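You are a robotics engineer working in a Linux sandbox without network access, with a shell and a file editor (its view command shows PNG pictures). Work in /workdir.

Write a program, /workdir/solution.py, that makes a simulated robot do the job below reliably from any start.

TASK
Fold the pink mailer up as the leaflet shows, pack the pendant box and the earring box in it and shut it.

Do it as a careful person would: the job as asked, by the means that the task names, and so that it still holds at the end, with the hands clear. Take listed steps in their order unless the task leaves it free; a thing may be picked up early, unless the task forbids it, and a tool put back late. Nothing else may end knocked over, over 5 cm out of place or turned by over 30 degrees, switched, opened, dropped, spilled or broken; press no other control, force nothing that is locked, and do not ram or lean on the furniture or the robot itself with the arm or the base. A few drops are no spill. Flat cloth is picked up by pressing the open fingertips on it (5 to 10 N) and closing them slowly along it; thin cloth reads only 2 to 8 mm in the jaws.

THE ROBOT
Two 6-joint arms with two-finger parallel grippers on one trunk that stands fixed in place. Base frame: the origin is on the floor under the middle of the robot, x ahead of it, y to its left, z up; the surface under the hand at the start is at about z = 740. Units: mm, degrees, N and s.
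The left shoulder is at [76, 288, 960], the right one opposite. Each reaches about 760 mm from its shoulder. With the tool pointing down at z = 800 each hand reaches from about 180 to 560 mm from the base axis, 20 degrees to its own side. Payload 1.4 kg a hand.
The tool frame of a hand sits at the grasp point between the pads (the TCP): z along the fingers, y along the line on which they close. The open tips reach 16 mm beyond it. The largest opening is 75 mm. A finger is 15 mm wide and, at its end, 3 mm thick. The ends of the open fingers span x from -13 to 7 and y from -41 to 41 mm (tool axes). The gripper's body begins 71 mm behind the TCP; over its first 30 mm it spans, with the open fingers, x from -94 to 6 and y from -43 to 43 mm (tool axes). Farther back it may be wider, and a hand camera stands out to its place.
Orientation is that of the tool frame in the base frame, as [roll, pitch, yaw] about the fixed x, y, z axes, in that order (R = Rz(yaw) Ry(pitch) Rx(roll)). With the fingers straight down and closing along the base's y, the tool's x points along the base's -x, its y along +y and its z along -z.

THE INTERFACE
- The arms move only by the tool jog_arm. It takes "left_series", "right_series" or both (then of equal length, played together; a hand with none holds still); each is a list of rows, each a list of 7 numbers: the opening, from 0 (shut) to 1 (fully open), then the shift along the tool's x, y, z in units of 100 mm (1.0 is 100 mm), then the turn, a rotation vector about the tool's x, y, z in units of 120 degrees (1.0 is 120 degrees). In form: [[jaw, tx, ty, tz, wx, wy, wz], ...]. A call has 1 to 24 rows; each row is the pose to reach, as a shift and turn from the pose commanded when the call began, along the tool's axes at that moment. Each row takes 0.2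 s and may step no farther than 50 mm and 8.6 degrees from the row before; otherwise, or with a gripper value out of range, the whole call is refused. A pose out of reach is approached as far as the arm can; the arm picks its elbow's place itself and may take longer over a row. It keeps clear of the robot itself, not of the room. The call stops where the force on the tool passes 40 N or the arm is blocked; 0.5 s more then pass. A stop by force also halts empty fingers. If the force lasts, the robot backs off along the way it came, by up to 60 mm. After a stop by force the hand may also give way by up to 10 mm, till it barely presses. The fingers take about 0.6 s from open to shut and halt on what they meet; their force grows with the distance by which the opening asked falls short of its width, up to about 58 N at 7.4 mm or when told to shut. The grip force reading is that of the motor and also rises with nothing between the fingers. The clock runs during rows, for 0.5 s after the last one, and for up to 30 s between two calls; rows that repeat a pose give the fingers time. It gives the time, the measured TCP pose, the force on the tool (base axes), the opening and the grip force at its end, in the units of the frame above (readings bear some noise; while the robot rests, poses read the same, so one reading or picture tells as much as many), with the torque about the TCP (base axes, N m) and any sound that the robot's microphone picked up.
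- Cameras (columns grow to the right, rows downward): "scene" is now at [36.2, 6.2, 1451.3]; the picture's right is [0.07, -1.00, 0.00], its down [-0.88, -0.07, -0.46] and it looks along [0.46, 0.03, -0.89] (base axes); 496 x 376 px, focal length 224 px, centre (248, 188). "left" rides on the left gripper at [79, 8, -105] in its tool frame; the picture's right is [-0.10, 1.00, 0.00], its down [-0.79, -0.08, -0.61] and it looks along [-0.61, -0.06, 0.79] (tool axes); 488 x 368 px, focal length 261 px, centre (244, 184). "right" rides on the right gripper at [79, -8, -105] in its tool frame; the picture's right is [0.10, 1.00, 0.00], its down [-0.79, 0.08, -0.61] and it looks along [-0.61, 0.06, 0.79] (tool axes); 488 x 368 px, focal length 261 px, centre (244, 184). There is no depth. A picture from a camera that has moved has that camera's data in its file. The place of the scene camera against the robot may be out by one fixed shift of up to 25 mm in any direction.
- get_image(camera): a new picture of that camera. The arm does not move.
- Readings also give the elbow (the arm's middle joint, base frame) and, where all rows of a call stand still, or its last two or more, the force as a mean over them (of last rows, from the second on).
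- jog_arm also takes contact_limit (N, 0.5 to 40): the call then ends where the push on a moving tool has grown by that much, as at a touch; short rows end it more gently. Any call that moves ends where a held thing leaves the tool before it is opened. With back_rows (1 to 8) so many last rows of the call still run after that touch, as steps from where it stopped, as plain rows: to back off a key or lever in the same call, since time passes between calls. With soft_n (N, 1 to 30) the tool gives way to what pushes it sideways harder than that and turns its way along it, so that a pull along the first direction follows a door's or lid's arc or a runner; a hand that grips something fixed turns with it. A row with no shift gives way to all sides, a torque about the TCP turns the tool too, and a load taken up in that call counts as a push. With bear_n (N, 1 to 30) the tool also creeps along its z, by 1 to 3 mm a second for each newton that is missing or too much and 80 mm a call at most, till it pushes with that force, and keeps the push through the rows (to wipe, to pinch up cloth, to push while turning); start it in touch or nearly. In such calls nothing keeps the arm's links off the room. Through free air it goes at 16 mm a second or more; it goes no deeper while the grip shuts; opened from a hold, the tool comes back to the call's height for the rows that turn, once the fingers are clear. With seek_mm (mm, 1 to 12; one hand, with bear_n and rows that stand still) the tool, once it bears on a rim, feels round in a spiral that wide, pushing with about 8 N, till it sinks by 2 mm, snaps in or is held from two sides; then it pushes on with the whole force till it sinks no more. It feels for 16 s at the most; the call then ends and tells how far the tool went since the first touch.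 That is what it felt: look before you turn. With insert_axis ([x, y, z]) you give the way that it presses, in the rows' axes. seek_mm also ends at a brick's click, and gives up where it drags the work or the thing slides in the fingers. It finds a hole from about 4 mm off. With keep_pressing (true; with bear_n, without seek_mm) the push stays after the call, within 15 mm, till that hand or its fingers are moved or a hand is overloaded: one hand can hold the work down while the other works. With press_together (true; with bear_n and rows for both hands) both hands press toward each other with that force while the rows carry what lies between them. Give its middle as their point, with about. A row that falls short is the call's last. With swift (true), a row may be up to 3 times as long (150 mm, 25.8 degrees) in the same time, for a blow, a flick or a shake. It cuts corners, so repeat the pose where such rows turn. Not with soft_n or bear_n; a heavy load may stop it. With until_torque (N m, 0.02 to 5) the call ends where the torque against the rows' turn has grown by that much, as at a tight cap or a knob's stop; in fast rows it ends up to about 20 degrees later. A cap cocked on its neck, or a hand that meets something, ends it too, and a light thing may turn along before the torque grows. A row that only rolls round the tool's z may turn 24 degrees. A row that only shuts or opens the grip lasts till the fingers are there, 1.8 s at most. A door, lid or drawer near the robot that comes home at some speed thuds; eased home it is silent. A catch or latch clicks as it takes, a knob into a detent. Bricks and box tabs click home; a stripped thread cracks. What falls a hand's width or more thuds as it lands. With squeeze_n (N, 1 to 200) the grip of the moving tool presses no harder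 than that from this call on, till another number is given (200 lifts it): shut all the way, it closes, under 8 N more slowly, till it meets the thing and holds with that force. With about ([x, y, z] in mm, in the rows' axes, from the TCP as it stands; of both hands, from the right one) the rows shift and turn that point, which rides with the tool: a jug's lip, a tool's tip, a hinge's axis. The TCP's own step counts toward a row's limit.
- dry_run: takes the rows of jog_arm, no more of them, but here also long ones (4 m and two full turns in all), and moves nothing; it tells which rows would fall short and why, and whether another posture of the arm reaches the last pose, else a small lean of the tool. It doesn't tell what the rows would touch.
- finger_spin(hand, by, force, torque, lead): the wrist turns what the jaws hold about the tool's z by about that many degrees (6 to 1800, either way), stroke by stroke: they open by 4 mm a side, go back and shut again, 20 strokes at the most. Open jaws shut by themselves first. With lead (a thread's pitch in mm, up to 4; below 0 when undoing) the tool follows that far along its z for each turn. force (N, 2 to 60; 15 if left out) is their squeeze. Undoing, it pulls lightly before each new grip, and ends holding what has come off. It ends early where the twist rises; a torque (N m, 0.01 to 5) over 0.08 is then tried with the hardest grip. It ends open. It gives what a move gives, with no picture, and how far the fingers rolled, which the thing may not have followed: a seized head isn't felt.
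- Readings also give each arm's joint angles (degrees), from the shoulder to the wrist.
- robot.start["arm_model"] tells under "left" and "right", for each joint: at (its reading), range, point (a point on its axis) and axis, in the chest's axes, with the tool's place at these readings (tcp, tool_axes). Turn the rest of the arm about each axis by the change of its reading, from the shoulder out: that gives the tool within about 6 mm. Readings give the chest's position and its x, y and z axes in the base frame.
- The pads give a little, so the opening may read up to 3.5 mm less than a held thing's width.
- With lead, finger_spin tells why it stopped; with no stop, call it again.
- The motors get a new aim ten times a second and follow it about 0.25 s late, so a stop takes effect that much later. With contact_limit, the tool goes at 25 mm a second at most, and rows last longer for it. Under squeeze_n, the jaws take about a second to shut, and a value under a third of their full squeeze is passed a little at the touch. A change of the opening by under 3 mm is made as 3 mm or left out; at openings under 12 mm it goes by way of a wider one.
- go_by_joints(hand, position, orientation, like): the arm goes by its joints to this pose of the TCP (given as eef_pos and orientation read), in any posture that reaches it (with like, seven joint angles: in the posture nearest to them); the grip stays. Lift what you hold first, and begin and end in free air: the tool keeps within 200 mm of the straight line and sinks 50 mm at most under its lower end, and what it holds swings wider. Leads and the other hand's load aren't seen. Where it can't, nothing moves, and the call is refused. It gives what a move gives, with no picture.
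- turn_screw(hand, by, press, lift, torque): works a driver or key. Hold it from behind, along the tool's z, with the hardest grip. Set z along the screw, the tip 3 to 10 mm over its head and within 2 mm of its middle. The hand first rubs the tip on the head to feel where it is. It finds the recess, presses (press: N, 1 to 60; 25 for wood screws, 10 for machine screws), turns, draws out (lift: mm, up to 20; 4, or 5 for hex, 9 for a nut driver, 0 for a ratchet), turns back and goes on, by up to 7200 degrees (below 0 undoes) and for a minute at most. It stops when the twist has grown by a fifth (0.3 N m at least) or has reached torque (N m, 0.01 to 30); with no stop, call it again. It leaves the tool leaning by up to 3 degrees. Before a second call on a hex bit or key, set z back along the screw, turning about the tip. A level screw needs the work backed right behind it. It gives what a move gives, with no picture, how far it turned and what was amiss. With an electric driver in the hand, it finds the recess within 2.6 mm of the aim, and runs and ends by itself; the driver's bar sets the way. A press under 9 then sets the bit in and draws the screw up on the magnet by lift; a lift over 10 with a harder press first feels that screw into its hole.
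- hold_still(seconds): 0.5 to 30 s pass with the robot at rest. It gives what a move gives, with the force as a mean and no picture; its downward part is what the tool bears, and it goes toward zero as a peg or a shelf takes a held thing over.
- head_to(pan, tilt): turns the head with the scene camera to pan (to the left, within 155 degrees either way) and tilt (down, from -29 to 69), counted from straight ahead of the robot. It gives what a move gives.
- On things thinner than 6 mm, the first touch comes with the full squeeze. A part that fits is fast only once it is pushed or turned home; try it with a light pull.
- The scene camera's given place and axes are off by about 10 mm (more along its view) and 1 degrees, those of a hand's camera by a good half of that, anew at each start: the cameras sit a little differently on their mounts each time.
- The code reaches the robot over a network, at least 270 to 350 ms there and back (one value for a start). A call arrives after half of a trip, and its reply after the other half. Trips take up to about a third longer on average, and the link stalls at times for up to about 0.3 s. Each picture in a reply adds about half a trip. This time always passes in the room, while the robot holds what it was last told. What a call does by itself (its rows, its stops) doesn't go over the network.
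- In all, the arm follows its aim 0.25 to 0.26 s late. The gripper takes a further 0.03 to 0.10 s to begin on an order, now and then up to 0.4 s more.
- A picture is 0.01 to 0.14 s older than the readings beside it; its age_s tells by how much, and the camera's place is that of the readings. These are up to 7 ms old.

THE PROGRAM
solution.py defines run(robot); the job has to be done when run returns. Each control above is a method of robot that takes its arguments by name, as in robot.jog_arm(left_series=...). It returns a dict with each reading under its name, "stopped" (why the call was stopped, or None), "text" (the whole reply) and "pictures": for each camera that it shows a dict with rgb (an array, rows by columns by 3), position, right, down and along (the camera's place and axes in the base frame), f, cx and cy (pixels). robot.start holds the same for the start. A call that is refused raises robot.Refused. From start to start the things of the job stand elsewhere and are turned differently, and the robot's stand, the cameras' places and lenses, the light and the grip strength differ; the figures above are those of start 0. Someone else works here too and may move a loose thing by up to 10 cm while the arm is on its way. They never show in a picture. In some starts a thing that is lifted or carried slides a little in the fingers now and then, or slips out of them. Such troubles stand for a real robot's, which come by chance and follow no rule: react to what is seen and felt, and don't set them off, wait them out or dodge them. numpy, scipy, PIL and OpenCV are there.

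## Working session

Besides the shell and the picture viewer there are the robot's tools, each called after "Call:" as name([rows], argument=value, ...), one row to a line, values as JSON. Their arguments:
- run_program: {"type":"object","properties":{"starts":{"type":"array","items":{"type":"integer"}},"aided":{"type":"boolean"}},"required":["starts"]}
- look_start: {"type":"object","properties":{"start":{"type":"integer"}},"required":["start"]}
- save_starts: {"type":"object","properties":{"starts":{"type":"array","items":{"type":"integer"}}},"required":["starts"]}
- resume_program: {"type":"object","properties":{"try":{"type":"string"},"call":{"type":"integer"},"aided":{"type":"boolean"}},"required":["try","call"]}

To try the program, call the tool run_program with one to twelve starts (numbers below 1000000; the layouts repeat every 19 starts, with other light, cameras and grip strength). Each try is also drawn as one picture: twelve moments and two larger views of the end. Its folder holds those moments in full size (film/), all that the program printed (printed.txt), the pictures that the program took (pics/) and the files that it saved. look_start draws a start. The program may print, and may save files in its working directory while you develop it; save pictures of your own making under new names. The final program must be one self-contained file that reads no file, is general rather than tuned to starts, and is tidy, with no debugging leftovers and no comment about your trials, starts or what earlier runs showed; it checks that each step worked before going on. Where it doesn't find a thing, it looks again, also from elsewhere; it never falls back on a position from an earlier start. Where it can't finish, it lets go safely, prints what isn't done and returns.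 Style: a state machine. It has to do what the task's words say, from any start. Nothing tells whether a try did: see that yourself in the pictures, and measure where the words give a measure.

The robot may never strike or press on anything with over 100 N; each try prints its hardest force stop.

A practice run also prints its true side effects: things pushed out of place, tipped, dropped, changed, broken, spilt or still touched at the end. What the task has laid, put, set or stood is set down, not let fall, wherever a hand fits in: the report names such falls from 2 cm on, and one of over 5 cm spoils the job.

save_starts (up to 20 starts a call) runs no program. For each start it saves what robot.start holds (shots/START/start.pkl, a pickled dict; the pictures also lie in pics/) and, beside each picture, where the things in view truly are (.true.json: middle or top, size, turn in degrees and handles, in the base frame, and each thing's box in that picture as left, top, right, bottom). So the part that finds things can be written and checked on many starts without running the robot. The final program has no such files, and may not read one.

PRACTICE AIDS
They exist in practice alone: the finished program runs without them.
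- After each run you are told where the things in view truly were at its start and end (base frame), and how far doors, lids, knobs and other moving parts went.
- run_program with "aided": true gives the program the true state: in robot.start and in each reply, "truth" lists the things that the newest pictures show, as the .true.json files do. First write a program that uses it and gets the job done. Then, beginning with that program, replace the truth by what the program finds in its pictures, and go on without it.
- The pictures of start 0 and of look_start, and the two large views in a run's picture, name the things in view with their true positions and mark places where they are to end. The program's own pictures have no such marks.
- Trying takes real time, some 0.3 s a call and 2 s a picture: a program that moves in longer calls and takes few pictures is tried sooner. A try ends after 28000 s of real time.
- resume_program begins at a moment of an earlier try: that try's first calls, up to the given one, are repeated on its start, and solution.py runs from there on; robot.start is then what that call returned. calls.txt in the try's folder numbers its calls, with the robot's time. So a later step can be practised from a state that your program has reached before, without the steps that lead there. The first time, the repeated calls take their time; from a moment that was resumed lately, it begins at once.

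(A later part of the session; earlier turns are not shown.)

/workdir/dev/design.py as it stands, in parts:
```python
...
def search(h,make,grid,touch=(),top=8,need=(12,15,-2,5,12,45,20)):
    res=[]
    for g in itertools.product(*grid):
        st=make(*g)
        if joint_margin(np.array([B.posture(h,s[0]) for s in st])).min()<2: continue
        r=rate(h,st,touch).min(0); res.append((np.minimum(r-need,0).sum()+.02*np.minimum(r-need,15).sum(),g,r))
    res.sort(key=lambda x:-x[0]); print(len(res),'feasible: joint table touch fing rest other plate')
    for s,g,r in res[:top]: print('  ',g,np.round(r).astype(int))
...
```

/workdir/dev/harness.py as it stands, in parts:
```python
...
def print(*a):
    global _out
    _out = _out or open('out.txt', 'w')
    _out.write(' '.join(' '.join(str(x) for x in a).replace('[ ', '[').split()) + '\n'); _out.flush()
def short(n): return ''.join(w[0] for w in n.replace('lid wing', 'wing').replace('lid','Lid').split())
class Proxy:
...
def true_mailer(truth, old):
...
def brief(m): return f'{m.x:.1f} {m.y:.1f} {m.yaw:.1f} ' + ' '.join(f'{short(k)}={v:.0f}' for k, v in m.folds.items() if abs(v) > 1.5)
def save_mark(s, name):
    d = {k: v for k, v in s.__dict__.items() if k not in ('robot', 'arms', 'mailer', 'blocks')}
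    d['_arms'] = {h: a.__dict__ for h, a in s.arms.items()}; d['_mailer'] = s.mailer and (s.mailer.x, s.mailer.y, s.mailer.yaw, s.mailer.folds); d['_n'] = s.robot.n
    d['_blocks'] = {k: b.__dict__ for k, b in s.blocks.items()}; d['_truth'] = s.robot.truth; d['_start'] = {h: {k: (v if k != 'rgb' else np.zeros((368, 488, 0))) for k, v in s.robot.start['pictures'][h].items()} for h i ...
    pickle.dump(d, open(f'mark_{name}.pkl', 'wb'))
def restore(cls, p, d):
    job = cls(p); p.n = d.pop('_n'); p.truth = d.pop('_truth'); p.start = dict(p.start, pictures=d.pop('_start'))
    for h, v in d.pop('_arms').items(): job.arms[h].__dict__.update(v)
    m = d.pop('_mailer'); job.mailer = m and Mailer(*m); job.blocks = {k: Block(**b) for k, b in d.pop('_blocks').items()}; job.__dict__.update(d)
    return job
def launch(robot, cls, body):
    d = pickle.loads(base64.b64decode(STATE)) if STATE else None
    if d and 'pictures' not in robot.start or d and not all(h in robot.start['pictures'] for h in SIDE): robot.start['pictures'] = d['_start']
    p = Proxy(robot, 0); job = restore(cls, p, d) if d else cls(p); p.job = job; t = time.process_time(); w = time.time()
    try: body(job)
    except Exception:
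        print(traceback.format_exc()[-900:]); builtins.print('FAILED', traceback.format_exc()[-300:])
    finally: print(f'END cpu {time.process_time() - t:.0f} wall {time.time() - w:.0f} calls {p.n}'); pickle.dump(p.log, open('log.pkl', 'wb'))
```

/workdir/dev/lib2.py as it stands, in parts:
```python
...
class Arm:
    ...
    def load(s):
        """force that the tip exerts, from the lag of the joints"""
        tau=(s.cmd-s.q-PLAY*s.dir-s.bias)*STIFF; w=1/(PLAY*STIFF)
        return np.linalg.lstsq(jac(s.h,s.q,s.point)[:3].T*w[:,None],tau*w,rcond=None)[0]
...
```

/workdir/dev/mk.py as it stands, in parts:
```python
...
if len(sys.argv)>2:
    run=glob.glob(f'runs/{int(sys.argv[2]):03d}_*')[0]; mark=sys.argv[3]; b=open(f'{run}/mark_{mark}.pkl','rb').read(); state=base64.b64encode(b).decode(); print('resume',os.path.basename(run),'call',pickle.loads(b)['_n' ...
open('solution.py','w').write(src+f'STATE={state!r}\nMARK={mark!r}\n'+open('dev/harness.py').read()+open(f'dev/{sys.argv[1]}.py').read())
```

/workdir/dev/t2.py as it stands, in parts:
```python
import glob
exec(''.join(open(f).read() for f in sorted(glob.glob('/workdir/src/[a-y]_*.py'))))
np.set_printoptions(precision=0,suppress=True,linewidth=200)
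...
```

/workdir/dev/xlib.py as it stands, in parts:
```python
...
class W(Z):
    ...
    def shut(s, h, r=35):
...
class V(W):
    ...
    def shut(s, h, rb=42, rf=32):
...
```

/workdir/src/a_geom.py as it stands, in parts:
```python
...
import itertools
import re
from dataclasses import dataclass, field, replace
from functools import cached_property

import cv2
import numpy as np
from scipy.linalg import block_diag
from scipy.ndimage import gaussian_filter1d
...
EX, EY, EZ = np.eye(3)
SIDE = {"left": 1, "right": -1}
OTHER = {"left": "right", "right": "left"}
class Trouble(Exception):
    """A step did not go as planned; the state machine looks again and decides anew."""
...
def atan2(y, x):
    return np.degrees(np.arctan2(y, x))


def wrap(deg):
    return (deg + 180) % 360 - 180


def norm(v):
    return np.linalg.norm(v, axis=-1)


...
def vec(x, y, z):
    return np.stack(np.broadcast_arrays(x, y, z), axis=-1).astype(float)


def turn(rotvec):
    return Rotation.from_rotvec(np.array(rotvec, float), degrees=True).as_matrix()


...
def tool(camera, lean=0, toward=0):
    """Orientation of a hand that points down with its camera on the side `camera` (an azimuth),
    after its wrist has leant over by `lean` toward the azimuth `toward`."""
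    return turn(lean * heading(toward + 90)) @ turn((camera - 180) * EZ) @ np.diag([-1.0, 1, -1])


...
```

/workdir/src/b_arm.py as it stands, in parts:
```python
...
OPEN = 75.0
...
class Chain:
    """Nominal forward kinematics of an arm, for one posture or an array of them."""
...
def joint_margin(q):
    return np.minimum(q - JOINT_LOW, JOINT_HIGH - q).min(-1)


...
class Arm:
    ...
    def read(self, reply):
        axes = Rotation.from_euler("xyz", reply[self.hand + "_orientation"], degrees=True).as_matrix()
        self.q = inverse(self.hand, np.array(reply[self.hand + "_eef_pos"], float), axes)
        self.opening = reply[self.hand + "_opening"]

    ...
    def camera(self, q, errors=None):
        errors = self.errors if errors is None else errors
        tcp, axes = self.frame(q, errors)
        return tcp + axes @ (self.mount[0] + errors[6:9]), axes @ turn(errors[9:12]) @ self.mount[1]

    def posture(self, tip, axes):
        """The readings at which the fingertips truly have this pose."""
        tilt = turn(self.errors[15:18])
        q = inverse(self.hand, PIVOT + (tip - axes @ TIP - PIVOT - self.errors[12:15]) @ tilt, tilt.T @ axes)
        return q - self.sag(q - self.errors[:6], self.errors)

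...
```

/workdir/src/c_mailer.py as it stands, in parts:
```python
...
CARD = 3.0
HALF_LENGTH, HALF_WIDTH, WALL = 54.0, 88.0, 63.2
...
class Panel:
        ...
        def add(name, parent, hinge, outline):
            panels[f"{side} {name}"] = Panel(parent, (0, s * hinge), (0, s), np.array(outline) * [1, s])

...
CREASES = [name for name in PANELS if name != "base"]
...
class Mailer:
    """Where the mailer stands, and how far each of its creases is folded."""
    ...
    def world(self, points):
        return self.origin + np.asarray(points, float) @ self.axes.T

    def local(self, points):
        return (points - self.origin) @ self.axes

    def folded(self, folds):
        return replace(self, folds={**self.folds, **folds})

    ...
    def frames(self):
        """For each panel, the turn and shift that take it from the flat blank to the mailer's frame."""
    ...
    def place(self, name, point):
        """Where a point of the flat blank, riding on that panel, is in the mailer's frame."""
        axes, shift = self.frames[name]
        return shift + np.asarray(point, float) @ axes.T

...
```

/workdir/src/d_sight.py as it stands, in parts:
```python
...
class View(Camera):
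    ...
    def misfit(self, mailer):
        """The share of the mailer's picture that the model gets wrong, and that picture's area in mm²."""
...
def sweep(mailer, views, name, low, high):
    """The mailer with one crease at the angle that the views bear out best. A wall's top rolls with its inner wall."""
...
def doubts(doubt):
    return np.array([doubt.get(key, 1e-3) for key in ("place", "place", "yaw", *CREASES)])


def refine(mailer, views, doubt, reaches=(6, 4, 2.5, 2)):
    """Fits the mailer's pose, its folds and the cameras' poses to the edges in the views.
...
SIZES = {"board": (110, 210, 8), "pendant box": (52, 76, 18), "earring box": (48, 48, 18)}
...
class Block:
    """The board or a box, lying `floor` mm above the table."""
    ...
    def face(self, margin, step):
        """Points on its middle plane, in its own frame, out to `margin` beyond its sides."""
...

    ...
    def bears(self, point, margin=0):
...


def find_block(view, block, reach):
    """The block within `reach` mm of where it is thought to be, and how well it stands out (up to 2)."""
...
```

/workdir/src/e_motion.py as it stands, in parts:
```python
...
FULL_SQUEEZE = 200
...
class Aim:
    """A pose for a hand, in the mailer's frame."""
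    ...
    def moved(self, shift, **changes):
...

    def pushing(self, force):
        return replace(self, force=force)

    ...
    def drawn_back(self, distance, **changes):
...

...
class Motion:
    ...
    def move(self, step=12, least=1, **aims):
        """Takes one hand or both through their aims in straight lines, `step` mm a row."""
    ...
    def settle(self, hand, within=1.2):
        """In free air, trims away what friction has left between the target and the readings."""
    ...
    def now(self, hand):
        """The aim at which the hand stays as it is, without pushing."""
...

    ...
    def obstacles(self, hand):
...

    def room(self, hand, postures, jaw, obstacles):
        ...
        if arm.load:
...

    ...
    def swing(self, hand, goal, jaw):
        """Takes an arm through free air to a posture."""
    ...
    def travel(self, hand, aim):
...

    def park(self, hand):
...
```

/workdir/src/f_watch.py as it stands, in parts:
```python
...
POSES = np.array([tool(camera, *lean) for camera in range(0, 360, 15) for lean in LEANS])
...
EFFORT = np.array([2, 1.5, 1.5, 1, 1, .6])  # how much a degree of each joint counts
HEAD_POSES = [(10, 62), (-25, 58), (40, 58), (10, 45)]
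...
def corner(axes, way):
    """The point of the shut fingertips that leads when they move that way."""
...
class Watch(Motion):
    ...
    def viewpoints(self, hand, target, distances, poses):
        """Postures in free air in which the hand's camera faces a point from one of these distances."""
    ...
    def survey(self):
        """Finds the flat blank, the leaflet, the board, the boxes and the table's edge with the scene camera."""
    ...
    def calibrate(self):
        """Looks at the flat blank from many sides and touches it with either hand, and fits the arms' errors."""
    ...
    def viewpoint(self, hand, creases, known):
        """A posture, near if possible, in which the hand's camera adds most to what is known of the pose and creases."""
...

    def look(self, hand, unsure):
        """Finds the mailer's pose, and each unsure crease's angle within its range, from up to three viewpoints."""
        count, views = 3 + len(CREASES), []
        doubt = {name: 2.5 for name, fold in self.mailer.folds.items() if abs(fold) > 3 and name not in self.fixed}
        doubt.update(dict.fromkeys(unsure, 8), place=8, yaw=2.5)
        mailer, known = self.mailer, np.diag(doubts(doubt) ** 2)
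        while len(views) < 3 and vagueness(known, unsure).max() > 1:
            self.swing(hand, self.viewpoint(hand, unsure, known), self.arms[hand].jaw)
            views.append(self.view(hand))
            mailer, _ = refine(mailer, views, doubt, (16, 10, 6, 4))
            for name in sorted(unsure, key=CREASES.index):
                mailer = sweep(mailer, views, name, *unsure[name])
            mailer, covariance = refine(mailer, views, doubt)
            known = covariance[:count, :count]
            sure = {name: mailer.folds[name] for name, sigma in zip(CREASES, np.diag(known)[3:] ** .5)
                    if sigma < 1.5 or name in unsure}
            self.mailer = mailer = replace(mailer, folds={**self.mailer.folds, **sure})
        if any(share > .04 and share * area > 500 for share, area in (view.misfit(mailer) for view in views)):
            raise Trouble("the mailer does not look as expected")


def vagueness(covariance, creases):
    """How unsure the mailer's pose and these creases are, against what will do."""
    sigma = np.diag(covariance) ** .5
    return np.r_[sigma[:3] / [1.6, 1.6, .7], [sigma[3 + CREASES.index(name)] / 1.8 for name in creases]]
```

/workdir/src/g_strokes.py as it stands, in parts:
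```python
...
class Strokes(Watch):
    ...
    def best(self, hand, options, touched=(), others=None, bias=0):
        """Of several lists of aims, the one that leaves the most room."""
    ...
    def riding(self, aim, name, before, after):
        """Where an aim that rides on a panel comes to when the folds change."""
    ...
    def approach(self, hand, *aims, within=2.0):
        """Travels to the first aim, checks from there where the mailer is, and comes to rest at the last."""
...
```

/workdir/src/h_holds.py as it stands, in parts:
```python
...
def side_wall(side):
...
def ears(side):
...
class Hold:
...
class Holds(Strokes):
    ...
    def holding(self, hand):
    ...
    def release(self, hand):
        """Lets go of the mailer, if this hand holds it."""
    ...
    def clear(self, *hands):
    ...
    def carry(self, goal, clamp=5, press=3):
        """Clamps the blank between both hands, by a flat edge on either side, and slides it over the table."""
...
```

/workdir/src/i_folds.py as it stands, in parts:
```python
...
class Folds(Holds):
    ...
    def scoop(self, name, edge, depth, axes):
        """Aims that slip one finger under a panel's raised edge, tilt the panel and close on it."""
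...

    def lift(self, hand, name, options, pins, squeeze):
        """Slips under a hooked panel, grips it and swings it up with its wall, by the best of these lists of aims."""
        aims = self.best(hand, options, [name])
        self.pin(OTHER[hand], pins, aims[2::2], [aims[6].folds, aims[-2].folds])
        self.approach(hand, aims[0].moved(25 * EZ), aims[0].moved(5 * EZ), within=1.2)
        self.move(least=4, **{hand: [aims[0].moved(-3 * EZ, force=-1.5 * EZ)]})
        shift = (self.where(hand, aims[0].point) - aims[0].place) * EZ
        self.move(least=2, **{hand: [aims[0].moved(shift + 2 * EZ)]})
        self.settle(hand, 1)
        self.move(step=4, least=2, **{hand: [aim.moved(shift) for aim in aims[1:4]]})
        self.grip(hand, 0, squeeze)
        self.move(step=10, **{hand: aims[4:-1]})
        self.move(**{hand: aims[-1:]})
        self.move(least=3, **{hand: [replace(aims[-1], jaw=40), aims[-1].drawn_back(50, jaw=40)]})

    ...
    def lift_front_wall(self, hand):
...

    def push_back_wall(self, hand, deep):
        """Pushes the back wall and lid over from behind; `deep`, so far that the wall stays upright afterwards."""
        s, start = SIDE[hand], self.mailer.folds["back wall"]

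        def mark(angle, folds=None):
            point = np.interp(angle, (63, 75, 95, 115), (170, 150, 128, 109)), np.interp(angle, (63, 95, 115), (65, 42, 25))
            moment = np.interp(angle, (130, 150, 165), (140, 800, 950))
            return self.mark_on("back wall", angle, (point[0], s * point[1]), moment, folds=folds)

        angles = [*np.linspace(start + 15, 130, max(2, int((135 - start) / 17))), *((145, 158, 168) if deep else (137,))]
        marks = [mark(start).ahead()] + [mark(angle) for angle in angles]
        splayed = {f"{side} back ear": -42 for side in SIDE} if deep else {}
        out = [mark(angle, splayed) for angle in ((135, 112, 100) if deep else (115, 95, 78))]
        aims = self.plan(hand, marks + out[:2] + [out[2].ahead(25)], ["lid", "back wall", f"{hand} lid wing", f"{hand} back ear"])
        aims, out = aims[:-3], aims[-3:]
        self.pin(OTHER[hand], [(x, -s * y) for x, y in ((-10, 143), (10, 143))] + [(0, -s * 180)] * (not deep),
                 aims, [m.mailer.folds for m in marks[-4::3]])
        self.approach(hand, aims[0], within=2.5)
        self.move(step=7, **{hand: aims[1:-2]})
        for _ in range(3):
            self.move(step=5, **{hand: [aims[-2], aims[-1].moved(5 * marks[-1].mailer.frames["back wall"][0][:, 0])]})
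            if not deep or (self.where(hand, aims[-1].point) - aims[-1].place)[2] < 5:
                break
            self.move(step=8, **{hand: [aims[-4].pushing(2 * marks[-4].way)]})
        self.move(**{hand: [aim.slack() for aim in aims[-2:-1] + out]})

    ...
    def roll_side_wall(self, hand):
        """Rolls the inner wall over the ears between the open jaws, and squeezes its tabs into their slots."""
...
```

```bash
cd /workdir && python3 - <<'E'
s=open('src/f_watch.py').read()
a=s.index("    def look(self, hand, unsure):"); b=s.index("def vagueness(")
s=s[:a]+'''    def look(self, hand, unsure):
        """Finds the mailer's pose, and each unsure crease's angle within its range, from up to three viewpoints."""
        count, views = 3 + len(CREASES), []
        unsure = {name: unsure[name] for name in CREASES if name in unsure and not name.endswith("top")}
        doubt = {name: 2.5 for name, fold in self.mailer.folds.items()
                 if abs(fold) > 3 and name not in self.fixed and not name.endswith("top")}
        doubt.update(dict.fromkeys(unsure, 8), place=8, yaw=2.5)
        known = np.diag(doubts(doubt) ** 2)

        def fit(*reaches):
            mailer, covariance = refine(self.mailer, views, doubt, reaches)
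            vague = [name for name, sigma in zip(CREASES, np.diag(covariance)[3:] ** .5) if sigma > 1.5 and name not in unsure]
            self.mailer = mailer.folded({name: self.mailer.folds[name] for name in vague})
            return covariance[:count, :count]

        while len(views) < 3 and vagueness(known, unsure).max() > 1:
            self.swing(hand, self.viewpoint(hand, unsure, known), self.arms[hand].jaw)
            views.append(self.view(hand))
            fit(16, 10, 6, 4)
            for name, limits in unsure.items():
                self.mailer = sweep(self.mailer, views, name, *limits)
            known = fit(6, 4, 2.5, 2)
        if any(share > .04 and share * area > 500 for share, area in (view.misfit(self.mailer) for view in views)):
            raise Trouble("the mailer does not look as expected")


'''+s[b:]
open('src/f_watch.py','w').write(s)
E
cat > src/j_pack.py <<'E'
# ---------------------------------------------------------------- packing

SLOTS = {"pendant box": (6, 29), "earring box": (6, -34)}  # where the boxes go, in the mailer's frame
BOX_SQUEEZE = 20


class Packing(Folds):
    """Finds the boxes, and lays them in the mailer."""

    def __init__(self, robot):
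        super().__init__(robot)
        self.packed = set()
        self.cargo = None  # the hand that carries a box, the box's name, and the aims at which it is taken and put

    def floor_at(self, point):
        if (np.abs(self.mailer.local(point)[:2]) < (HALF_LENGTH, HALF_WIDTH)).all():
            return CARD
        return SIZES["board"][2] if "board" in self.blocks and self.blocks["board"].bears(point) else 0

    def pick_out(self, view, block, reach):
        """Notes the box, if the view shows it within `reach` mm of this place."""
        block, score = find_block(view, block, reach)
        if score > 1.1:
            self.note(find_block(view, replace(block, floor=self.floor_at(block.centre)), 12)[0])
        return score > 1.1

    def look_down(self, hand, block, reach):
        arm = self.arms[hand]
        postures = self.viewpoints(hand, block.centre, (200, 260), POSES[::2])
        sight = arm.camera(postures)[0] - block.centre
        slant = atan2(norm(sight[:, :2]), sight[:, 2])
        self.swing(hand, postures[np.argmin(np.maximum(slant, 10) + norm((postures - arm.q) * EFFORT) / 15)], arm.jaw)
        return self.pick_out(self.view(hand), block, reach)

    def find_box(self, hand, name):
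        """Looks for a box where it was last seen, in the mailer, and then all over the table."""
        if name in self.blocks and self.look_down(hand, self.blocks[name], 120):
            return
        if self.look_down(hand, Block(name, self.mailer.x, self.mailer.y, 0, CARD), 80):
            return
        self.park(hand)
        for pan, tilt in HEAD_POSES[1:] + HEAD_POSES[:1]:
            self.robot.head_to(pan=pan, tilt=tilt)
            if self.pick_out(self.view("scene"), Block(name, 420, 0, 0, 0), 380) and self.look_down(hand, self.blocks[name], 60):
                return
        raise Trouble(f"the {name} is nowhere in sight")

    def in_its_slot(self, name):
        block = self.blocks[name]
        corners = self.mailer.local(Mailer(block.x, block.y, block.yaw).world(block.face(0, 100)))
        return norm(corners.mean(0)[:2] - SLOTS[name]) < 20 and (np.abs(corners[:, :2]) < (HALF_LENGTH, 80)).all()

    def take_box(self, hand, name):
        self.find_box(hand, name)
        if self.in_its_slot(name):
            return self.packed.add(name)
        block, (width, length, _), options = self.blocks[name], SIZES[name], []
        centre = self.mailer.local(block.centre) * [1, 1, 0] + (block.floor + 3.5) * EZ
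        for yaw, lean in itertools.product(range(90, 450, 90 if width == length else 180), (26, 32, 38, 44)):
            axes, spin = tool(180, lean, 180), turn((block.yaw + yaw - self.mailer.yaw) * EZ)
            point = corner(axes, -EZ) * EX
            put = Aim(vec(*SLOTS[name], CARD + 3.5) - 5 * EX, axes, width + 4, point=point)
            options.append([Aim(centre - 5 * spin[:, 0], spin @ axes, OPEN, point=point), put.moved(80 * EZ), put])
        things, self.things = self.things, {key: thing for key, thing in self.things.items() if key not in (name, "board")}
        try:
            take, _, put = self.best(hand, options)
        finally:
            self.things = things
        self.travel(hand, take.moved(50 * EZ))
        if not self.pick_out(self.view(hand), block, 20) or norm(self.blocks[name].centre - block.centre) > 8:
            raise Trouble(f"the {name} is not where it was")
        take = take.moved((self.blocks[name].centre - block.centre) @ self.mailer.axes * [1, 1, 0])
        self.move(**{hand: [take.moved(22 * EZ)]})
        self.settle(hand, 1.5)
        self.move(step=6, **{hand: [take]})
        self.settle(hand, 1.5)
        self.grip(hand, 0, BOX_SQUEEZE)
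        self.cargo, self.arms[hand].load = (hand, name, take.tip(self.mailer), put), 50
        del self.things[name]
        self.check_cargo()
        self.move(step=8, **{hand: [take.moved(40 * EZ if block.floor != CARD else 85 * EZ, jaw=0)]})
        self.check_cargo()

    def check_cargo(self):
        hand, name = self.cargo[:2]
        if abs(self.arms[hand].opening - SIZES[name][0] + 1) > 4:
            self.cargo, self.arms[hand].load = None, 0
            self.grip(hand, OPEN)
            raise Trouble(f"the {name} is not in the jaws")

    def put_box(self, hand):
        _, name, _, put = self.cargo
        held = replace(put, jaw=0)
        self.travel(hand, held.moved((-26, 0, 125)))
        self.check_cargo()
        self.move(**{hand: [held.moved(80 * EZ)]})
        self.glance(hand)
        self.move(**{hand: [held.moved(80 * EZ)]})
        self.settle(hand, 1.5)
        self.check_cargo()
        self.move(step=8, **{hand: [held.moved(8 * EZ)]})
        self.settle(hand, 1.5)
        self.move(least=3, **{hand: [held.pushing(-2 * EZ)]})
        self.cargo, self.arms[hand].load = None, 0
        self.note(Block(name, *self.mailer.world(vec(*SLOTS[name], 0))[:2], self.mailer.yaw + 90, CARD))
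        self.grip(hand, put.jaw + 2)
        self.move(step=8, **{hand: [put.moved(80 * EZ, jaw=put.jaw + 2)]})

    def put_box_back(self):
        hand, _, (tip, axes), _ = self.cargo
        aim = Aim(self.mailer.local(tip), self.mailer.axes.T @ axes)
        self.travel(hand, aim.moved(70 * EZ))
        self.move(step=8, **{hand: [aim]})
        self.cargo, self.arms[hand].load = None, 0
        self.grip(hand, OPEN)
        self.move(**{hand: [aim.moved(50 * EZ, jaw=OPEN)]})


E
cat > src/k_job.py <<'E'
# ---------------------------------------------------------------- the state machine

MOST_ATTEMPTS = 5
# Where the mailer is worked on: x, y, the least depth from the table's edge and the least distance from the board.
NEAR, FAR, MIDDLE, LAST = (295, 240, 60, 262), (410, 240, 115, 282), (370, 130, 75, 120), (425, 110, 80, 110)


@dataclass
class State:
    name: str
    hand: str                                    # the hand that acts
    act: Callable
    outcome: dict = field(default_factory=dict)  # how the creases that it changes should stand afterwards
    alone: bool = False                          # the other hand has to let go first
    checked: bool = True                         # a look follows


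class Job(Packing):
    """Goes from state to state. Which one is due follows from what was last seen and felt, so a failed one recurs."""

    def __init__(self, robot):
        super().__init__(robot)
        self.calibrated = self.creased = self.finished = False
        self.squeezed = set()  # the sides on which the jaws have felt the wall go home
        self.attempts = Counter()
        self.unsure, self.last_hand = None, "left"

    def run(self):
        while state := next(self.agenda(), None):
            self.attempts[state.name] += 1
            if self.attempts[state.name] > MOST_ATTEMPTS:
                return self.give_up(state)
            try:
                self.perform(state)
            except (Trouble, self.robot.Refused) as trouble:
                self.recover(state, trouble)
        print("The mailer is folded, packed and shut.")

    def perform(self, state):
        if state.checked:
            self.last_hand = state.hand
            self.unsure = {name: (min(angle, self.mailer.folds[name]) - 12, max(angle, self.mailer.folds[name]) + 12)
                           for name, angle in state.outcome.items() if name not in self.fixed}
        if self.calibrated and (state.alone or not self.holding(OTHER[state.hand])):
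            self.clear(OTHER[state.hand])
        state.act()
        self.mailer = self.mailer.folded(state.outcome)

    def recover(self, state, trouble):
        """Draws the hands that hold nothing out of the card, and checks where the mailer is."""
        print(f"Could not {state.name}: {trouble}.")
        for hand, arm in self.arms.items():
            with suppress(Trouble, self.robot.Refused):
                if self.mailer and not (self.holding(hand) or arm.load):
                    self.withdraw(hand)
        if self.calibrated:
            self.unsure = self.unsure or {}
            self.relocate()

    def withdraw(self, hand):
        arm = self.arms[hand]
        if self.room(hand, arm.q[None], arm.opening, self.obstacles(hand))[0] < 12:
            aim = self.now(hand)
            self.move(least=2, **{hand: [aim]})
            self.grip(hand, min(OPEN, arm.opening + 16) if arm.opening > 2 else 0)
            self.move(step=8, **{hand: [aim.drawn_back(45, jaw=arm.jaw).moved(10 * EZ)]})

    def give_up(self, state):
        for step in [self.put_box_back] * bool(self.cargo) + [partial(self.clear, hand) for hand in SIDE]:
            with suppress(Trouble, self.robot.Refused):
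                step()
        left = [f"the {name} is not packed" for name in SLOTS if name not in self.packed] + ["the mailer is not shut"]
        print(f"Gave up trying to {state.name}; {', '.join(left)}.")

    # -- which state is due

    def agenda(self):
        """The states that remain, in their order. Only the first is acted on before the list is drawn up anew."""
        if not self.calibrated:
            yield State("survey the table", "left", self.prepare, checked=False)
        if self.unsure is not None:
            hand = OTHER[self.last_hand] if self.holding(self.last_hand) else self.last_hand
            yield State("see how the mailer stands", hand, partial(self.inspect, hand), checked=False)
        if not self.creased:
            yield from self.end_walls()
        for side in ("right", "left"):
            if not self.latched(side):
                yield from self.side(side)
        if len(self.packed) < len(SLOTS):
            yield from self.boxes()
        if self.mailer.folds["lid"] < 86 or not self.tucked():
            yield from self.lid()
        if self.holds:
            hand = next(iter(self.holds))
            yield State("let go", hand, partial(self.release, hand), {"lid": 90})
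        if not self.finished:
            yield State("stand clear", "left", self.finish, checked=False)

    def end_walls(self):
        folds = self.mailer.folds
        if folds["back wall"] < 62:
            yield from self.placed(NEAR)
            if folds["back wall"] < 28:
                if folds["left lid wing"] < 6:
                    yield State("hook the left lid wing", "left", partial(self.hook, "left", (180, 131.3), 90),
                                {"left lid wing": 11}, True)
                yield State("lift the back wall", "left", partial(self.lift_back_wall, "left"),
                            {"back wall": 48, "lid": 0, "left lid wing": 18}, True)
            yield State("push the back wall up", "left", partial(self.push_back_wall, "left", False), {"back wall": 73}, True)
        yield from self.placed(FAR)
        if folds["front wall"] < 28:
            if folds["right front ear"] < 6:
                yield State("hook the right front ear", "left", partial(self.hook, "left", (-80, -135), -90),
                            {"right front ear": 11}, True)
            yield State("lift the front wall", "right", partial(self.lift_front_wall, "right"),
                        {"front wall": 47, "right front ear": 0}, True)
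        yield State("crease the back wall", "left", self.crease_back_wall,
                    {"back wall": 94, "lid": 0, "left back ear": -40, "right back ear": -40}, True)

    def side(self, side):
        folds, other = self.mailer.folds, OTHER[side]
        if self.latched(other):
            yield from self.held(other, "wall")
        elif self.holding(other) != "clasp" or folds["front wall"] < 78:
            if folds[f"{side} outer wall"] < 5:
                yield from self.placed(FAR)
            yield State("clasp the front wall", other, self.free(self.clasp, other), {"front wall": 89}, True)
        if folds[f"{side} outer wall"] < 28:
            if folds[f"{side} lid wing"] > 8:
                yield State(f"open the {side} lid wing", side, self.free(self.open_wing, side), {f"{side} lid wing": -5})
            for ear in ears(side):
                if folds[ear] < 78:
                    yield State(f"fold the {ear} in", side, self.free(self.fold_ear, side, ear),
                                {ear: 86, "back wall": folds["back wall"]})
            if not self.latched(other) and folds["back wall"] < 88:
                yield State("set the back wall upright", side, self.free(self.nudge_back_wall, side), {"back wall": 92})
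            if self.latched(other):
                yield from self.placed(MIDDLE)
            yield State(f"raise the {side} wall", side, self.free(self.raise_side_wall, side),
                        dict(zip(side_wall(side), (46, 11, 11))))
        yield State(f"roll the {side} wall", side, self.free(self.latch, side), dict.fromkeys(side_wall(side), 90))

    def boxes(self):
        if self.cargo:
            yield State(f"put the {self.cargo[1]} in", self.cargo[0], partial(self.put_box, self.cargo[0]), {}, True, False)
        if not self.packed:
            yield from self.placed(LAST)
        for name in SLOTS:
            if name not in self.packed:
                hand = "left" if name in self.blocks and self.blocks[name].y > self.mailer.y + 90 else "right"
                yield State(f"pack the {name}", hand, self.free(self.take_box, hand, name), {}, True, False)

    def lid(self):
        folds = self.mailer.folds
        if not self.holds:
            yield from self.placed(LAST)
        if not self.tucked() and (folds["tuck flap"] < 50 or folds["right lid wing"] < 83):
            yield from self.held("left", "wall")
            if folds["tuck flap"] < 50:
                yield State("fold the tuck flap", "right", self.free(self.fold_tuck_flap, "right"), {"lid": -4, "tuck flap": 57})
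            yield State("fold the right lid wing", "right", self.free(self.fold_wing, "right"),
                        {"lid": folds["lid"], "right lid wing": 92})
        yield from self.held("right", "rim")
        if not self.tucked():
            if folds["left lid wing"] < 83:
                yield State("fold the left lid wing", "left", self.free(self.fold_wing, "left"),
                            {"lid": folds["lid"], "left lid wing": 92})
            if folds["lid"] < 38:
                yield State("lower the lid", "left", self.free(self.press_lid, "left", 84, 1.9), {"lid": 46})
            yield State("tuck the flap in", "left", self.free(self.tuck_in, "left"), {"lid": 63, "tuck flap": 104})
        yield State("press the lid shut", "left", self.free(self.press_lid, "left", 91, 8), {"lid": 90, "tuck flap": 90})

    def held(self, hand, kind):
        if self.holding(hand) != kind:
            take = self.take_wall if kind == "wall" else self.take_rim
            yield State(f"hold the {hand} {kind}", hand, self.free(take, hand), {}, self.holding(OTHER[hand]) != "clasp", False)

    def placed(self, station):
        goal = self.station(*station)
        if norm(goal.origin - self.mailer.origin) > 20 or abs(wrap(self.mailer.yaw)) > 5:
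            name, sides = f"move the mailer to {station[:2]}", [side for side in ("right", "left") if self.latched(side)]
            if sides:
                hand = next((side for side in sides if self.holding(side) == "wall"), sides[-(self.mailer.y > 120)])
                yield from self.held(hand, "wall")
                yield State(name, hand, partial(self.drag, hand, goal), {}, True)
            yield State(name, "left", self.free(lambda _: self.carry(goal), "left"), {}, True)

    def station(self, x, y, depth, beside):
        """The mailer at the place nearest to (x, y) that is well on the table, and clear of the board and leaflet."""
        reach = [thing[:, 1].max() for name, thing in self.things.items() if name != "leaflet" and name not in self.packed]
        goal = Mailer(max(x, self.front_edge + depth), max(y, min(max(reach, default=0) + beside, y + 50)), 0, self.mailer.folds)
        return next((near for near in (replace(goal, x=goal.x - back) for back in range(0, 45, 5))
                     if self.gap(near, ["leaflet"]) > 8), goal)

    def latched(self, side):
        return side in self.squeezed and min(self.mailer.folds[name] for name in side_wall(side)) > 72

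    def tucked(self):
        """Left to itself the flap springs far back, so only behind the front wall does it stay bent in."""
        return self.mailer.folds["lid"] > 56 and self.mailer.folds["tuck flap"] > 80

    # -- actions

    def free(self, act, hand, *arguments):
        """An action for which the hand first lets go of what it holds."""
        def action():
            self.release(hand)
            act(hand, *arguments)
        return action

    def prepare(self):
        self.survey()
        self.calibrate()
        self.calibrated = True

    def inspect(self, hand):
        self.look(hand, self.unsure)
        self.unsure, self.attempts["see how the mailer stands"] = None, 0
        for side in filter(self.latched, SIDE):
            self.fixed.update(side_wall(side) + ears(side))
        if all(map(self.latched, SIDE)):
            self.fixed.update(("front wall", "back wall"))
        self.mailer = self.mailer.folded(dict.fromkeys(self.fixed, 90))

    def crease_back_wall(self):
        self.push_back_wall("left", True)
        self.creased = True

    def latch(self, side):
        self.roll_side_wall(side)
        self.squeezed.add(side)

    def finish(self):
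        self.clear(*SIDE)
        self.finished = True


E
cat > src/z_run.py <<'E'
def run(robot):
    Job(robot).run()
E
python3 - <<'E'
s=open('src/a_geom.py').read()
s=s.replace('''import re
from dataclasses import dataclass, field, replace
from functools import cached_property
''','''import re
from collections import Counter
from contextlib import suppress
from dataclasses import dataclass, field, replace
from functools import cached_property, partial
from typing import Callable
''')
open('src/a_geom.py','w').write(s)
s=open('src/k_job.py').read()
s=s.replace('''        state.act()
        self.mailer = self.mailer.folded(state.outcome)''','''        if state.lets_go:
            self.release(state.hand)
        state.act()
        self.mailer = self.mailer.folded(state.outcome)''')
s=s.replace('''    checked: bool = True                         # a look follows
''','''    checked: bool = True                         # a look follows
    lets_go: bool = True                         # the hand that acts has to let go first
''')
s=s.replace('self.free(lambda _: self.carry(goal), "left")','partial(self.carry, goal)').replace("self.free(","partial(")
s=s.replace("partial(self.drag, hand, goal), {}, True)","partial(self.drag, hand, goal), alone=True, lets_go=False)")
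a=s.index("    def free(self"); b=s.index("    def prepare")
s=s[:a]+s[b:]
open('src/k_job.py','w').write(s)
E
cat > dev/j1.py <<'E'
class D(Job):
    """logs"""
    def true(s):
        m, T = true_mailer(s.robot.truth.values(), s.mailer); return m
    def accept(s, hand, costs, aims):
        z = aims[len(aims) // 2].axes[:, 2]
        print(f'   plan {hand[0]} cost', np.array(costs).round().astype(int), f'lean {np.degrees(np.arccos(-z[2])):.0f} to {atan2(-z[1], -z[0]):.0f} cam {atan2(aims[len(aims) // 2].axes[1, 0], aims[len(aims) // 2].axes[0, 0]):.0f}')
        super().accept(hand, costs, aims)
    def view(s, camera, doubt=None):
        v = super().view(camera, doubt); s.seen = getattr(s, 'seen', []) + [v]; return v
    def report(s, tag):
        fits = ' '.join('%.3f/%d' % (a, b / 1000) for a, b in (v.misfit(s.mailer) for v in s.seen)); s.seen = []
        if not s.robot.truth: return print('  ', tag, fits, brief(s.mailer))
        t = s.true(); fresh = {k.replace('pink mailer ', '') for k, v in s.robot.truth.items() if v['n'] >= s.robot.n - 12}
        g = getattr(s, 'gauge', np.zeros(3)); d = np.array([s.mailer.x - t.x, s.mailer.y - t.y, s.mailer.yaw - t.yaw]) - g
        print('  ', tag, fits, 'at', np.array([s.mailer.x, s.mailer.y, s.mailer.yaw]).round(), 'off', d, *([f'{short(k)}={s.mailer.folds[k]:.0f}' + (f'({t.folds[k]:.0f})' if abs(s.mailer.folds[k] - t.folds[k]) > 2.5 and k in fresh else '') for k in CREASES if (abs(t.folds[k]) > 2 or abs(s.mailer.folds[k]) > 2) and k not in s.fixed] if tag == 'look' else []))
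    def look(s, hand, unsure):
        s.seen = []
        try: super().look(hand, unsure)
        finally: s.report('look')
    def glance(s, hand):
        s.seen = []
        try: super().glance(hand)
        finally: s.report('glance')
    def relocate(s):
        s.seen = []; super().relocate(); s.report('relocate')
    def fit_errors(s, *a):
        s.worst = super().fit_errors(*a); return s.worst
    def prepare(s):
        super().prepare(); s.seen = []
        if s.robot.truth: t = s.true(); s.gauge = np.array([s.mailer.x - t.x, s.mailer.y - t.y, s.mailer.yaw - t.yaw])
        print('   cal', brief(s.mailer), 'gauge', getattr(s, 'gauge', 0), 'worst %.1f' % s.worst, 'edge', s.front_edge, {k: np.array([b.x, b.y, b.yaw]).round() for k, b in s.blocks.items()}, 'leaflet', s.things.get('leaflet', np.zeros((1, 4)))[:, 0].min().round())
    def grip(s, hand, jaw, squeeze=FULL_SQUEEZE):
        o = super().grip(hand, jaw, squeeze)
        if jaw == 0 and o > 1: print(f'   grip {hand[0]} {o}')
        return o
    def note(s, b):
        super().note(b); t = s.robot.truth.get(b.name)
        if t and s.calibrated: print('   box', b.name, np.array([b.x, b.y, b.yaw, b.floor]), 'true', np.array(t['centre']) + np.r_[s.gauge[:2], 0], t['yaw'], t.get('tilt'), 'local', s.mailer.local(b.centre))
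    def perform(s, state):
        if not state.name.startswith('see'):
            s.k = getattr(s, 'k', 0) + 1; s.attempts[state.name] -= 1; s.k -= 1; save_mark(s, str(s.k + 1)); s.k += 1; s.attempts[state.name] += 1
            print(f'{s.k} {state.name} [call {s.robot.n} t {s.robot.last.get("time", 0):.0f} cpu {time.process_time():.0f}]')
            if STOP and re.search(STOP, state.name) or getattr(s, 'troubles', 0) > TROUBLES or s.attempts[state.name] > REPEATS: raise SystemError('stop')
        super().perform(state)
    def recover(s, state, trouble):
        s.troubles = getattr(s, 'troubles', 0) + 1; print('  !!', [f.name for f in traceback.extract_tb(trouble.__traceback__)][3:]); super().recover(state, trouble)
def body(s):
    s.troubles = 0; s.run()
def run(robot): launch(robot, D, body)
STOP, TROUBLES, REPEATS = '', 3, 3
E
python3 - <<'E'
s=open('/workdir/dev/harness.py').read()
s=s.replace("if k not in ('robot', 'arms', 'mailer', 'blocks')}","if k not in ('robot', 'arms', 'mailer', 'blocks', 'seen', 'holds', 'cargo')}\n    d['_holds'] = {h: v.__dict__ for h, v in getattr(s, 'holds', {}).items()}; c = getattr(s, 'cargo', None); d['_cargo'] = c and (*c[:3], c[3].__dict__)")
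s=s.replace("; job.__dict__.update(d)","; job.holds = {h: Hold(**v) for h, v in d.pop('_holds', {}).items()}; c = d.pop('_cargo', None); job.cargo = c and (*c[:3], Aim(**c[3])); job.__dict__.update(d)")
s=s.replace("print(traceback.format_exc()[-900:]); builtins.print('FAILED', traceback.format_exc()[-300:])","print(traceback.format_exc()[-700:] if 'SystemError' not in traceback.format_exc() else 'STOPPED')")
open('/workdir/dev/harness.py','w').write(s)
E
cat > dev/fake.py <<'E'
"""fake.py run [mark]: plans the whole job from a mark with a robot that follows perfectly."""
import sys,pickle,glob,os,types,numpy as np
run=glob.glob(f'/workdir/runs/{sys.argv[1]}')[0]; mark=sys.argv[2] if len(sys.argv)>2 else 'cal'; n=int(run.split('start')[1])
src=''.join(open(f).read() for f in sorted(glob.glob('/workdir/src/[a-y]_*.py')))+open('/workdir/dev/harness.py').read()+open('/workdir/dev/j1.py').read()
os.makedirs(f'/tmp/fake{n}',exist_ok=True); os.chdir(f'/tmp/fake{n}'); open('all.py','w').write(src)
m=types.ModuleType('sol'); sys.modules['sol']=m; exec(compile(src,'all.py','exec'),m.__dict__); globals().update({k:v for k,v in m.__dict__.items() if not k.startswith('__') and k not in ('run','print')})
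m.print=lambda *a: print(' '.join(' '.join(str(x) for x in a).replace('[ ','[').split()),flush=True); m.save_mark=lambda *a:None
if len(sys.argv)>3: m.STOP=sys.argv[3]
m.TROUBLES=0
class Fake:
    class Refused(Exception): pass
    def __init__(s): s.start=pickle.load(open(f'/workdir/shots/{n%19}/start.pkl','rb')); s.t=0; s.width=0
    def jog_arm(s,**k):
        s.t+=max(len(v) for n,v in k.items() if 'series' in n)*.2+.8; r=dict(s.start,time=s.t,stopped=None,text='')
        for h,a in s.job.arms.items():
            c=Chain(h,a.target); r[h+'_eef_pos']=c.tcp; r[h+'_orientation']=Rotation.from_matrix(c.axes).as_euler('xyz',degrees=True); r[h+'_opening']=a.jaw
        return r
class F(D):
    def look(s,hand,unsure):
        s.swing(hand,s.viewpoint(hand,[u for u in unsure if 'top' not in u],np.diag(doubts({**dict.fromkeys(unsure,8),'place':8,'yaw':2.5})**2)),s.arms[hand].jaw)
    def glance(s,hand): pass
    def relocate(s): pass
    def check_cargo(s): pass
    def view(s,*a): return None
    def pick_out(s,*a): return True
    def where(s,hand,point=(0,0,0)):
        tip,axes=s.arms[hand].tip(); return s.mailer.local(tip+axes@point)
    def grip(s,hand,jaw,squeeze=200):
        o=Job.grip(s,hand,jaw,squeeze); return o if jaw else 66 if squeeze==7 else 9
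    def course(s,goal):
        c=super().course(goal); print('   course to',brief(replace(goal,folds={})),'gap %.0f from %.0f'%(min(map(s.gap,c)),s.gap(s.mailer))); return c
f=Fake(); p=Proxy(f,0); job=restore(F,p,pickle.load(open(f'{run}/mark_{mark}.pkl','rb'))); p.job=f.job=job; job.calibrated=True; p.truth={}
try: job.run()
except SystemError: print('STOPPED')
print('end calls',p.n,'t',round(f.t),'cpu',round(time.process_time()))
E
python3 dev/fake.py 077_start4 2>&1 | cut -c1-200
```

```text
1 move the mailer to (295, 240) [call 79 t 0 cpu 1]
   course to 295.0 240.0 0.0  gap 24 from 17
plan l cost [1] lean 15 to 132 cam 180
plan r cost [1] lean 11 to -90 cam 180
2 hook the left lid wing [call 88 t 32 cpu 2]
plan l cost [1 2] lean 28 to -90 cam 180
3 lift the back wall [call 97 t 50 cpu 2]
plan l cost [0 0 0 0 0 0 0 0 1 0 0] lean 59 to 116 cam 180
plan r cost [11 11 11] lean 36 to -40 cam -81
4 push the back wall up [call 114 t 95 cpu 6]
plan l cost [12 6 11 2 1 0 0 0 3 1] lean 24 to 20 cam 147
plan r cost [3 4 3] lean 12 to -40 cam 150
5 move the mailer to (410, 240) [call 131 t 153 cpu 17]
   course to 410.0 240.0 0.0  gap 34 from 24
plan l cost [2] lean 11 to 90 cam 180
plan r cost [21] lean 11 to -90 cam 180
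6 hook the right front ear [call 142 t 186 cpu 18]
plan l cost [0 1] lean 28 to 90 cam -180
7 lift the front wall [call 151 t 207 cpu 18]
all.py:2235: RuntimeWarning: invalid value encountered in cast
  print(f'   plan {hand[0]} cost', np.array(costs).round().astype(int), f'lean {np.degrees(np.arccos(-z[2])):.0f} to {atan2(-z[1], -z[0]):.0f} cam {atan2(aims[len(aims) // 2].axes[1, 0], aims[len(aims
plan r cost [ 34 33 200 196 17 2 4 -9223372036854775808 -9223372036854775808 -9223372036854775808 -9223372036854775808 -9223372036854775808] lean 50 to -91 cam 149
!! ['lift_front_wall', 'lift', 'best', 'accept', 'accept']
Could not lift the front wall: the right hand has no room for its stroke.
8 lift the front wall [call 154 t 217 cpu 19]
STOPPED
end calls 154 t 217 cpu 19
```

```bash
cd /workdir && grep -h -A3 -E "^ *(f2|MARK f2)|right cost" runs/0[45]*/out.txt 2>/dev/null | head -5; grep -n "def note" -A6 old/harness.py | cut -c1-250; grep -l "front wall" runs/*/out.txt | head -0; grep -rn "lift_front" dev/x*.py | cut -c1-200; python3 - <<'E'
import sys
sys.argv=['x','077_start4','cal','lift the front']
exec(open('/workdir/dev/fake.py').read().replace("m.print=lambda *a: print(","m.print=lambda *a: (lambda *a,**k:0)("))
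def best(hand,options,*a,**k):
    for o in options: print([int(joint_margin(job.posture(hand,x))) for x in o], job.posture(hand,o[7]).round())
    raise SystemExit
job.best=best; job.lift_front_wall('right')
E
```

```text
74:    def note(s, hand, cost, aims, back=()):
75-        a, o = s.arms[hand], s.arms[OTHER[hand]]; Q = np.array([s.posture(hand, m) for m in aims]); J = np.array([m.jaw for m in aims]); d = [describe(m.axes) for m in aims]
76-        def low(v): return f'{v.min():.0f}@{v.argmin()}'
77-        print('plan', hand[0], 'cost', np.round(np.sum(cost), 1), *[x for i, x in enumerate(d) if i == 0 or x != d[i - 1] and (i % 2 == 0 or i == len(d) - 1)], '| jm', low(joint_margin(Q)), 'table', low(a.headroom(Q, J.max())[1]), 'body', low(np.m
78-              'card', low(a.clearance(Q, J, s.mailer.outline())[1]), 'arm', low(np.min(a.clearance(Q, J, o.outline(o.q, o.jaw)), 0)), *(['back', np.round(back).astype(int)] if len(back) else [aims[0].place]))
79-    def explain(s, h, options):
80-        for aims in options[:16]:
dev/x5.py:37:    def lift_front(s, h):
dev/x5.py:70:            s.park(L); s.lift_front(L)
dev/x6.py:73:        s.park(L); s.lift_front(L)
dev/xlib.py:126:    def lift_front(s, h):
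   course to 295.0 240.0 0.0  gap 24 from 17
   course to 410.0 240.0 0.0  gap 34 from 24
STOPPED
end calls 151 t 207 cpu 19
[31, 34, 39, 36, 38, 31, 15, -6, -31, -46, -58, -60] [ 41.  53. 109. -27.  48. 125.]
[31, 34, 39, 36, 37, 29, 14, -5, -24, -39, -53, -55] [ 44.  46. 109. -16.  60. 123.]
[31, 34, 39, 36, 36, 27, 11, -5, -21, -35, -50, -53] [ 47.  42. 107.  -4.  72. 124.]
[31, 34, 39, 36, 36, 25, 9, -7, -21, -34, -48, -51] [ 51.  40. 101.   8.  84. 126.]
[31, 34, 39, 36, 35, 24, 6, -11, -23, -36, -49, -51] [ 55.  42.  93.  22.  95. 130.]
[46, 48, 48, 48, 43, 36, 17, -14, -46, -57, -63, -65] [ 39.  64. 105. -46.  34. 133.]
[46, 48, 48, 48, 42, 34, 16, -7, -31, -46, -57, -59] [ 40.  55. 108. -31.  45. 126.]
[46, 48, 48, 48, 41, 32, 15, -5, -24, -39, -53, -55] [ 43.  48. 109. -19.  56. 123.]
[46, 48, 48, 48, 41, 31, 13, -5, -21, -35, -50, -53] [ 46.  43. 108.  -7.  68. 123.]
[46, 48, 48, 48, 40, 29, 11, -7, -21, -34, -48, -51] [ 50.  41. 103.   5.  81. 125.]
[53, 54, 54, 55, 46, 34, 16, -35, -57, -54, -54, -54] [ 38.  77.  96. -74.  24. 154.]
[53, 54, 54, 55, 49, 39, 17, -18, -46, -56, -63, -64] [ 39.  65. 104. -51.  32. 136.]
[53, 54, 54, 55, 48, 38, 16, -9, -32, -46, -57, -59] [ 40.  56. 108. -35.  42. 128.]
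[53, 54, 54, 55, 47, 36, 15, -6, -24, -39, -53, -55] [ 43.  49. 109. -22.  53. 124.]
[53, 54, 54, 55, 45, 34, 14, -5, -21, -35, -50, -53] [ 46.  44. 108. -10.  65. 124.]
[40, 41, 42, 42, 33, 20, 2, -52, -39, -44, -49, -50] [  39.   98.   70. -109.   22. -170.]
[40, 41, 42, 42, 35, 25, 13, -42, -57, -55, -54, -54] [ 39.  80.  93. -83.  23. 161.]
[40, 41, 42, 42, 36, 29, 15, -22, -46, -56, -63, -64] [ 39.  67. 103. -57.  29. 140.]
[40, 41, 42, 42, 38, 34, 16, -11, -32, -46, -57, -59] [ 40.  57. 108. -39.  39. 130.]
[40, 41, 42, 42, 40, 40, 15, -7, -24, -39, -53, -55] [ 42.  50. 109. -25.  50. 125.]
```

```bash
cd /workdir && python3 - <<'E'
s=open('src/i_folds.py').read()
a=s.index("    def lift(self, hand"); b=s.index("    def push_back_wall")
s=s[:a]+'''    def lift(self, hand, name, edge, depth, wall, grips, force, squeeze, pins):
        """Slips under a hooked panel, grips it and swings it up with its wall.

        The best of the `grips` is taken: a skew at the start, and how far the card turns between the pads after that.
        """
        options = []
        for skew, twist in grips:
            aims = self.scoop(name, edge, depth, tool(180, 50, 90 * SIDE[hand]) @ turn(skew * EY))
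            for angle, share in ((13, 1), (30, 1), (50, 1), (70, 1), (96, 1), (70, 0), (50, 0)):
                folds = {**aims[3].folds, wall: angle, **({"lid": 6} if wall == "back wall" else {})}
                aim = self.riding(aims[3], name, aims[3].folds, folds)
                aims.append(replace(aim, jaw=0, axes=aim.axes @ turn(twist * angle / 90 * EY),
                                    force=share * force * self.mailer.folded(folds).frames[name][0][:, 2]))
            options.append(aims)
        aims = self.best(hand, options, [name])
        self.pin(OTHER[hand], pins, aims[2::2], [{wall: 60}, {wall: 98}])
        self.approach(hand, aims[0].moved(25 * EZ), aims[0].moved(5 * EZ), within=1.2)
        self.move(least=4, **{hand: [aims[0].moved(-3 * EZ, force=-1.5 * EZ)]})
        shift = (self.where(hand, aims[0].point) - aims[0].place) * EZ
        self.move(least=2, **{hand: [aims[0].moved(shift + 2 * EZ)]})
        self.settle(hand, 1)
        self.move(step=4, least=2, **{hand: [aim.moved(shift) for aim in aims[1:4]]})
        self.grip(hand, 0, squeeze)
        self.move(step=10, **{hand: aims[4:]})
        self.move(least=3, **{hand: [replace(aims[-1], jaw=40), aims[-1].drawn_back(50, jaw=40)]})

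    # -- the back and front walls

    def lift_back_wall(self):
        self.lift("left", "left lid wing", (180, 131.3), 25, "back wall",
                  itertools.product((-35, -25, -15, -5), (30, 45, 60, 75)), 2, 5, list(itertools.product((-50, -35), (-45, -20, 0))))

    def lift_front_wall(self):
        self.lift("right", "right front ear", (-104, -130), 35, "front wall",
                  itertools.product((-30, -15, 0), (-30, -45, -60, -75)), 4, 20, list(itertools.product((-5, 5), (45, 20, 0))))

'''+s[b:]
open('src/i_folds.py','w').write(s)
s=open('src/k_job.py').read()
s=s.replace('partial(self.lift_back_wall, "left")','self.lift_back_wall').replace('partial(self.lift_front_wall, "right")','self.lift_front_wall').replace('{"front wall": 47, "right front ear": 0}','{"front wall": 47, "right front ear": 18}')
open('src/k_job.py','w').write(s)
E
sed -i 's/np.array(costs).round().astype(int)/np.minimum(costs, 999).round().astype(int)/' dev/j1.py
python3 dev/fake.py 077_start4 2>&1 | cut -c1-200 | tail -n +18
```

```text
plan l cost [0 1] lean 28 to 90 cam -180
7 lift the front wall [call 150 t 210 cpu 19]
plan r cost [34 33 200 196 39 5 2 3 999 999 999] lean 42 to -118 cam 150
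!! ['lift_front_wall', 'lift', 'best', 'accept', 'accept']
Could not lift the front wall: the right hand has no room for its stroke.
8 lift the front wall [call 153 t 221 cpu 19]
STOPPED
end calls 153 t 221 cpu 19
```

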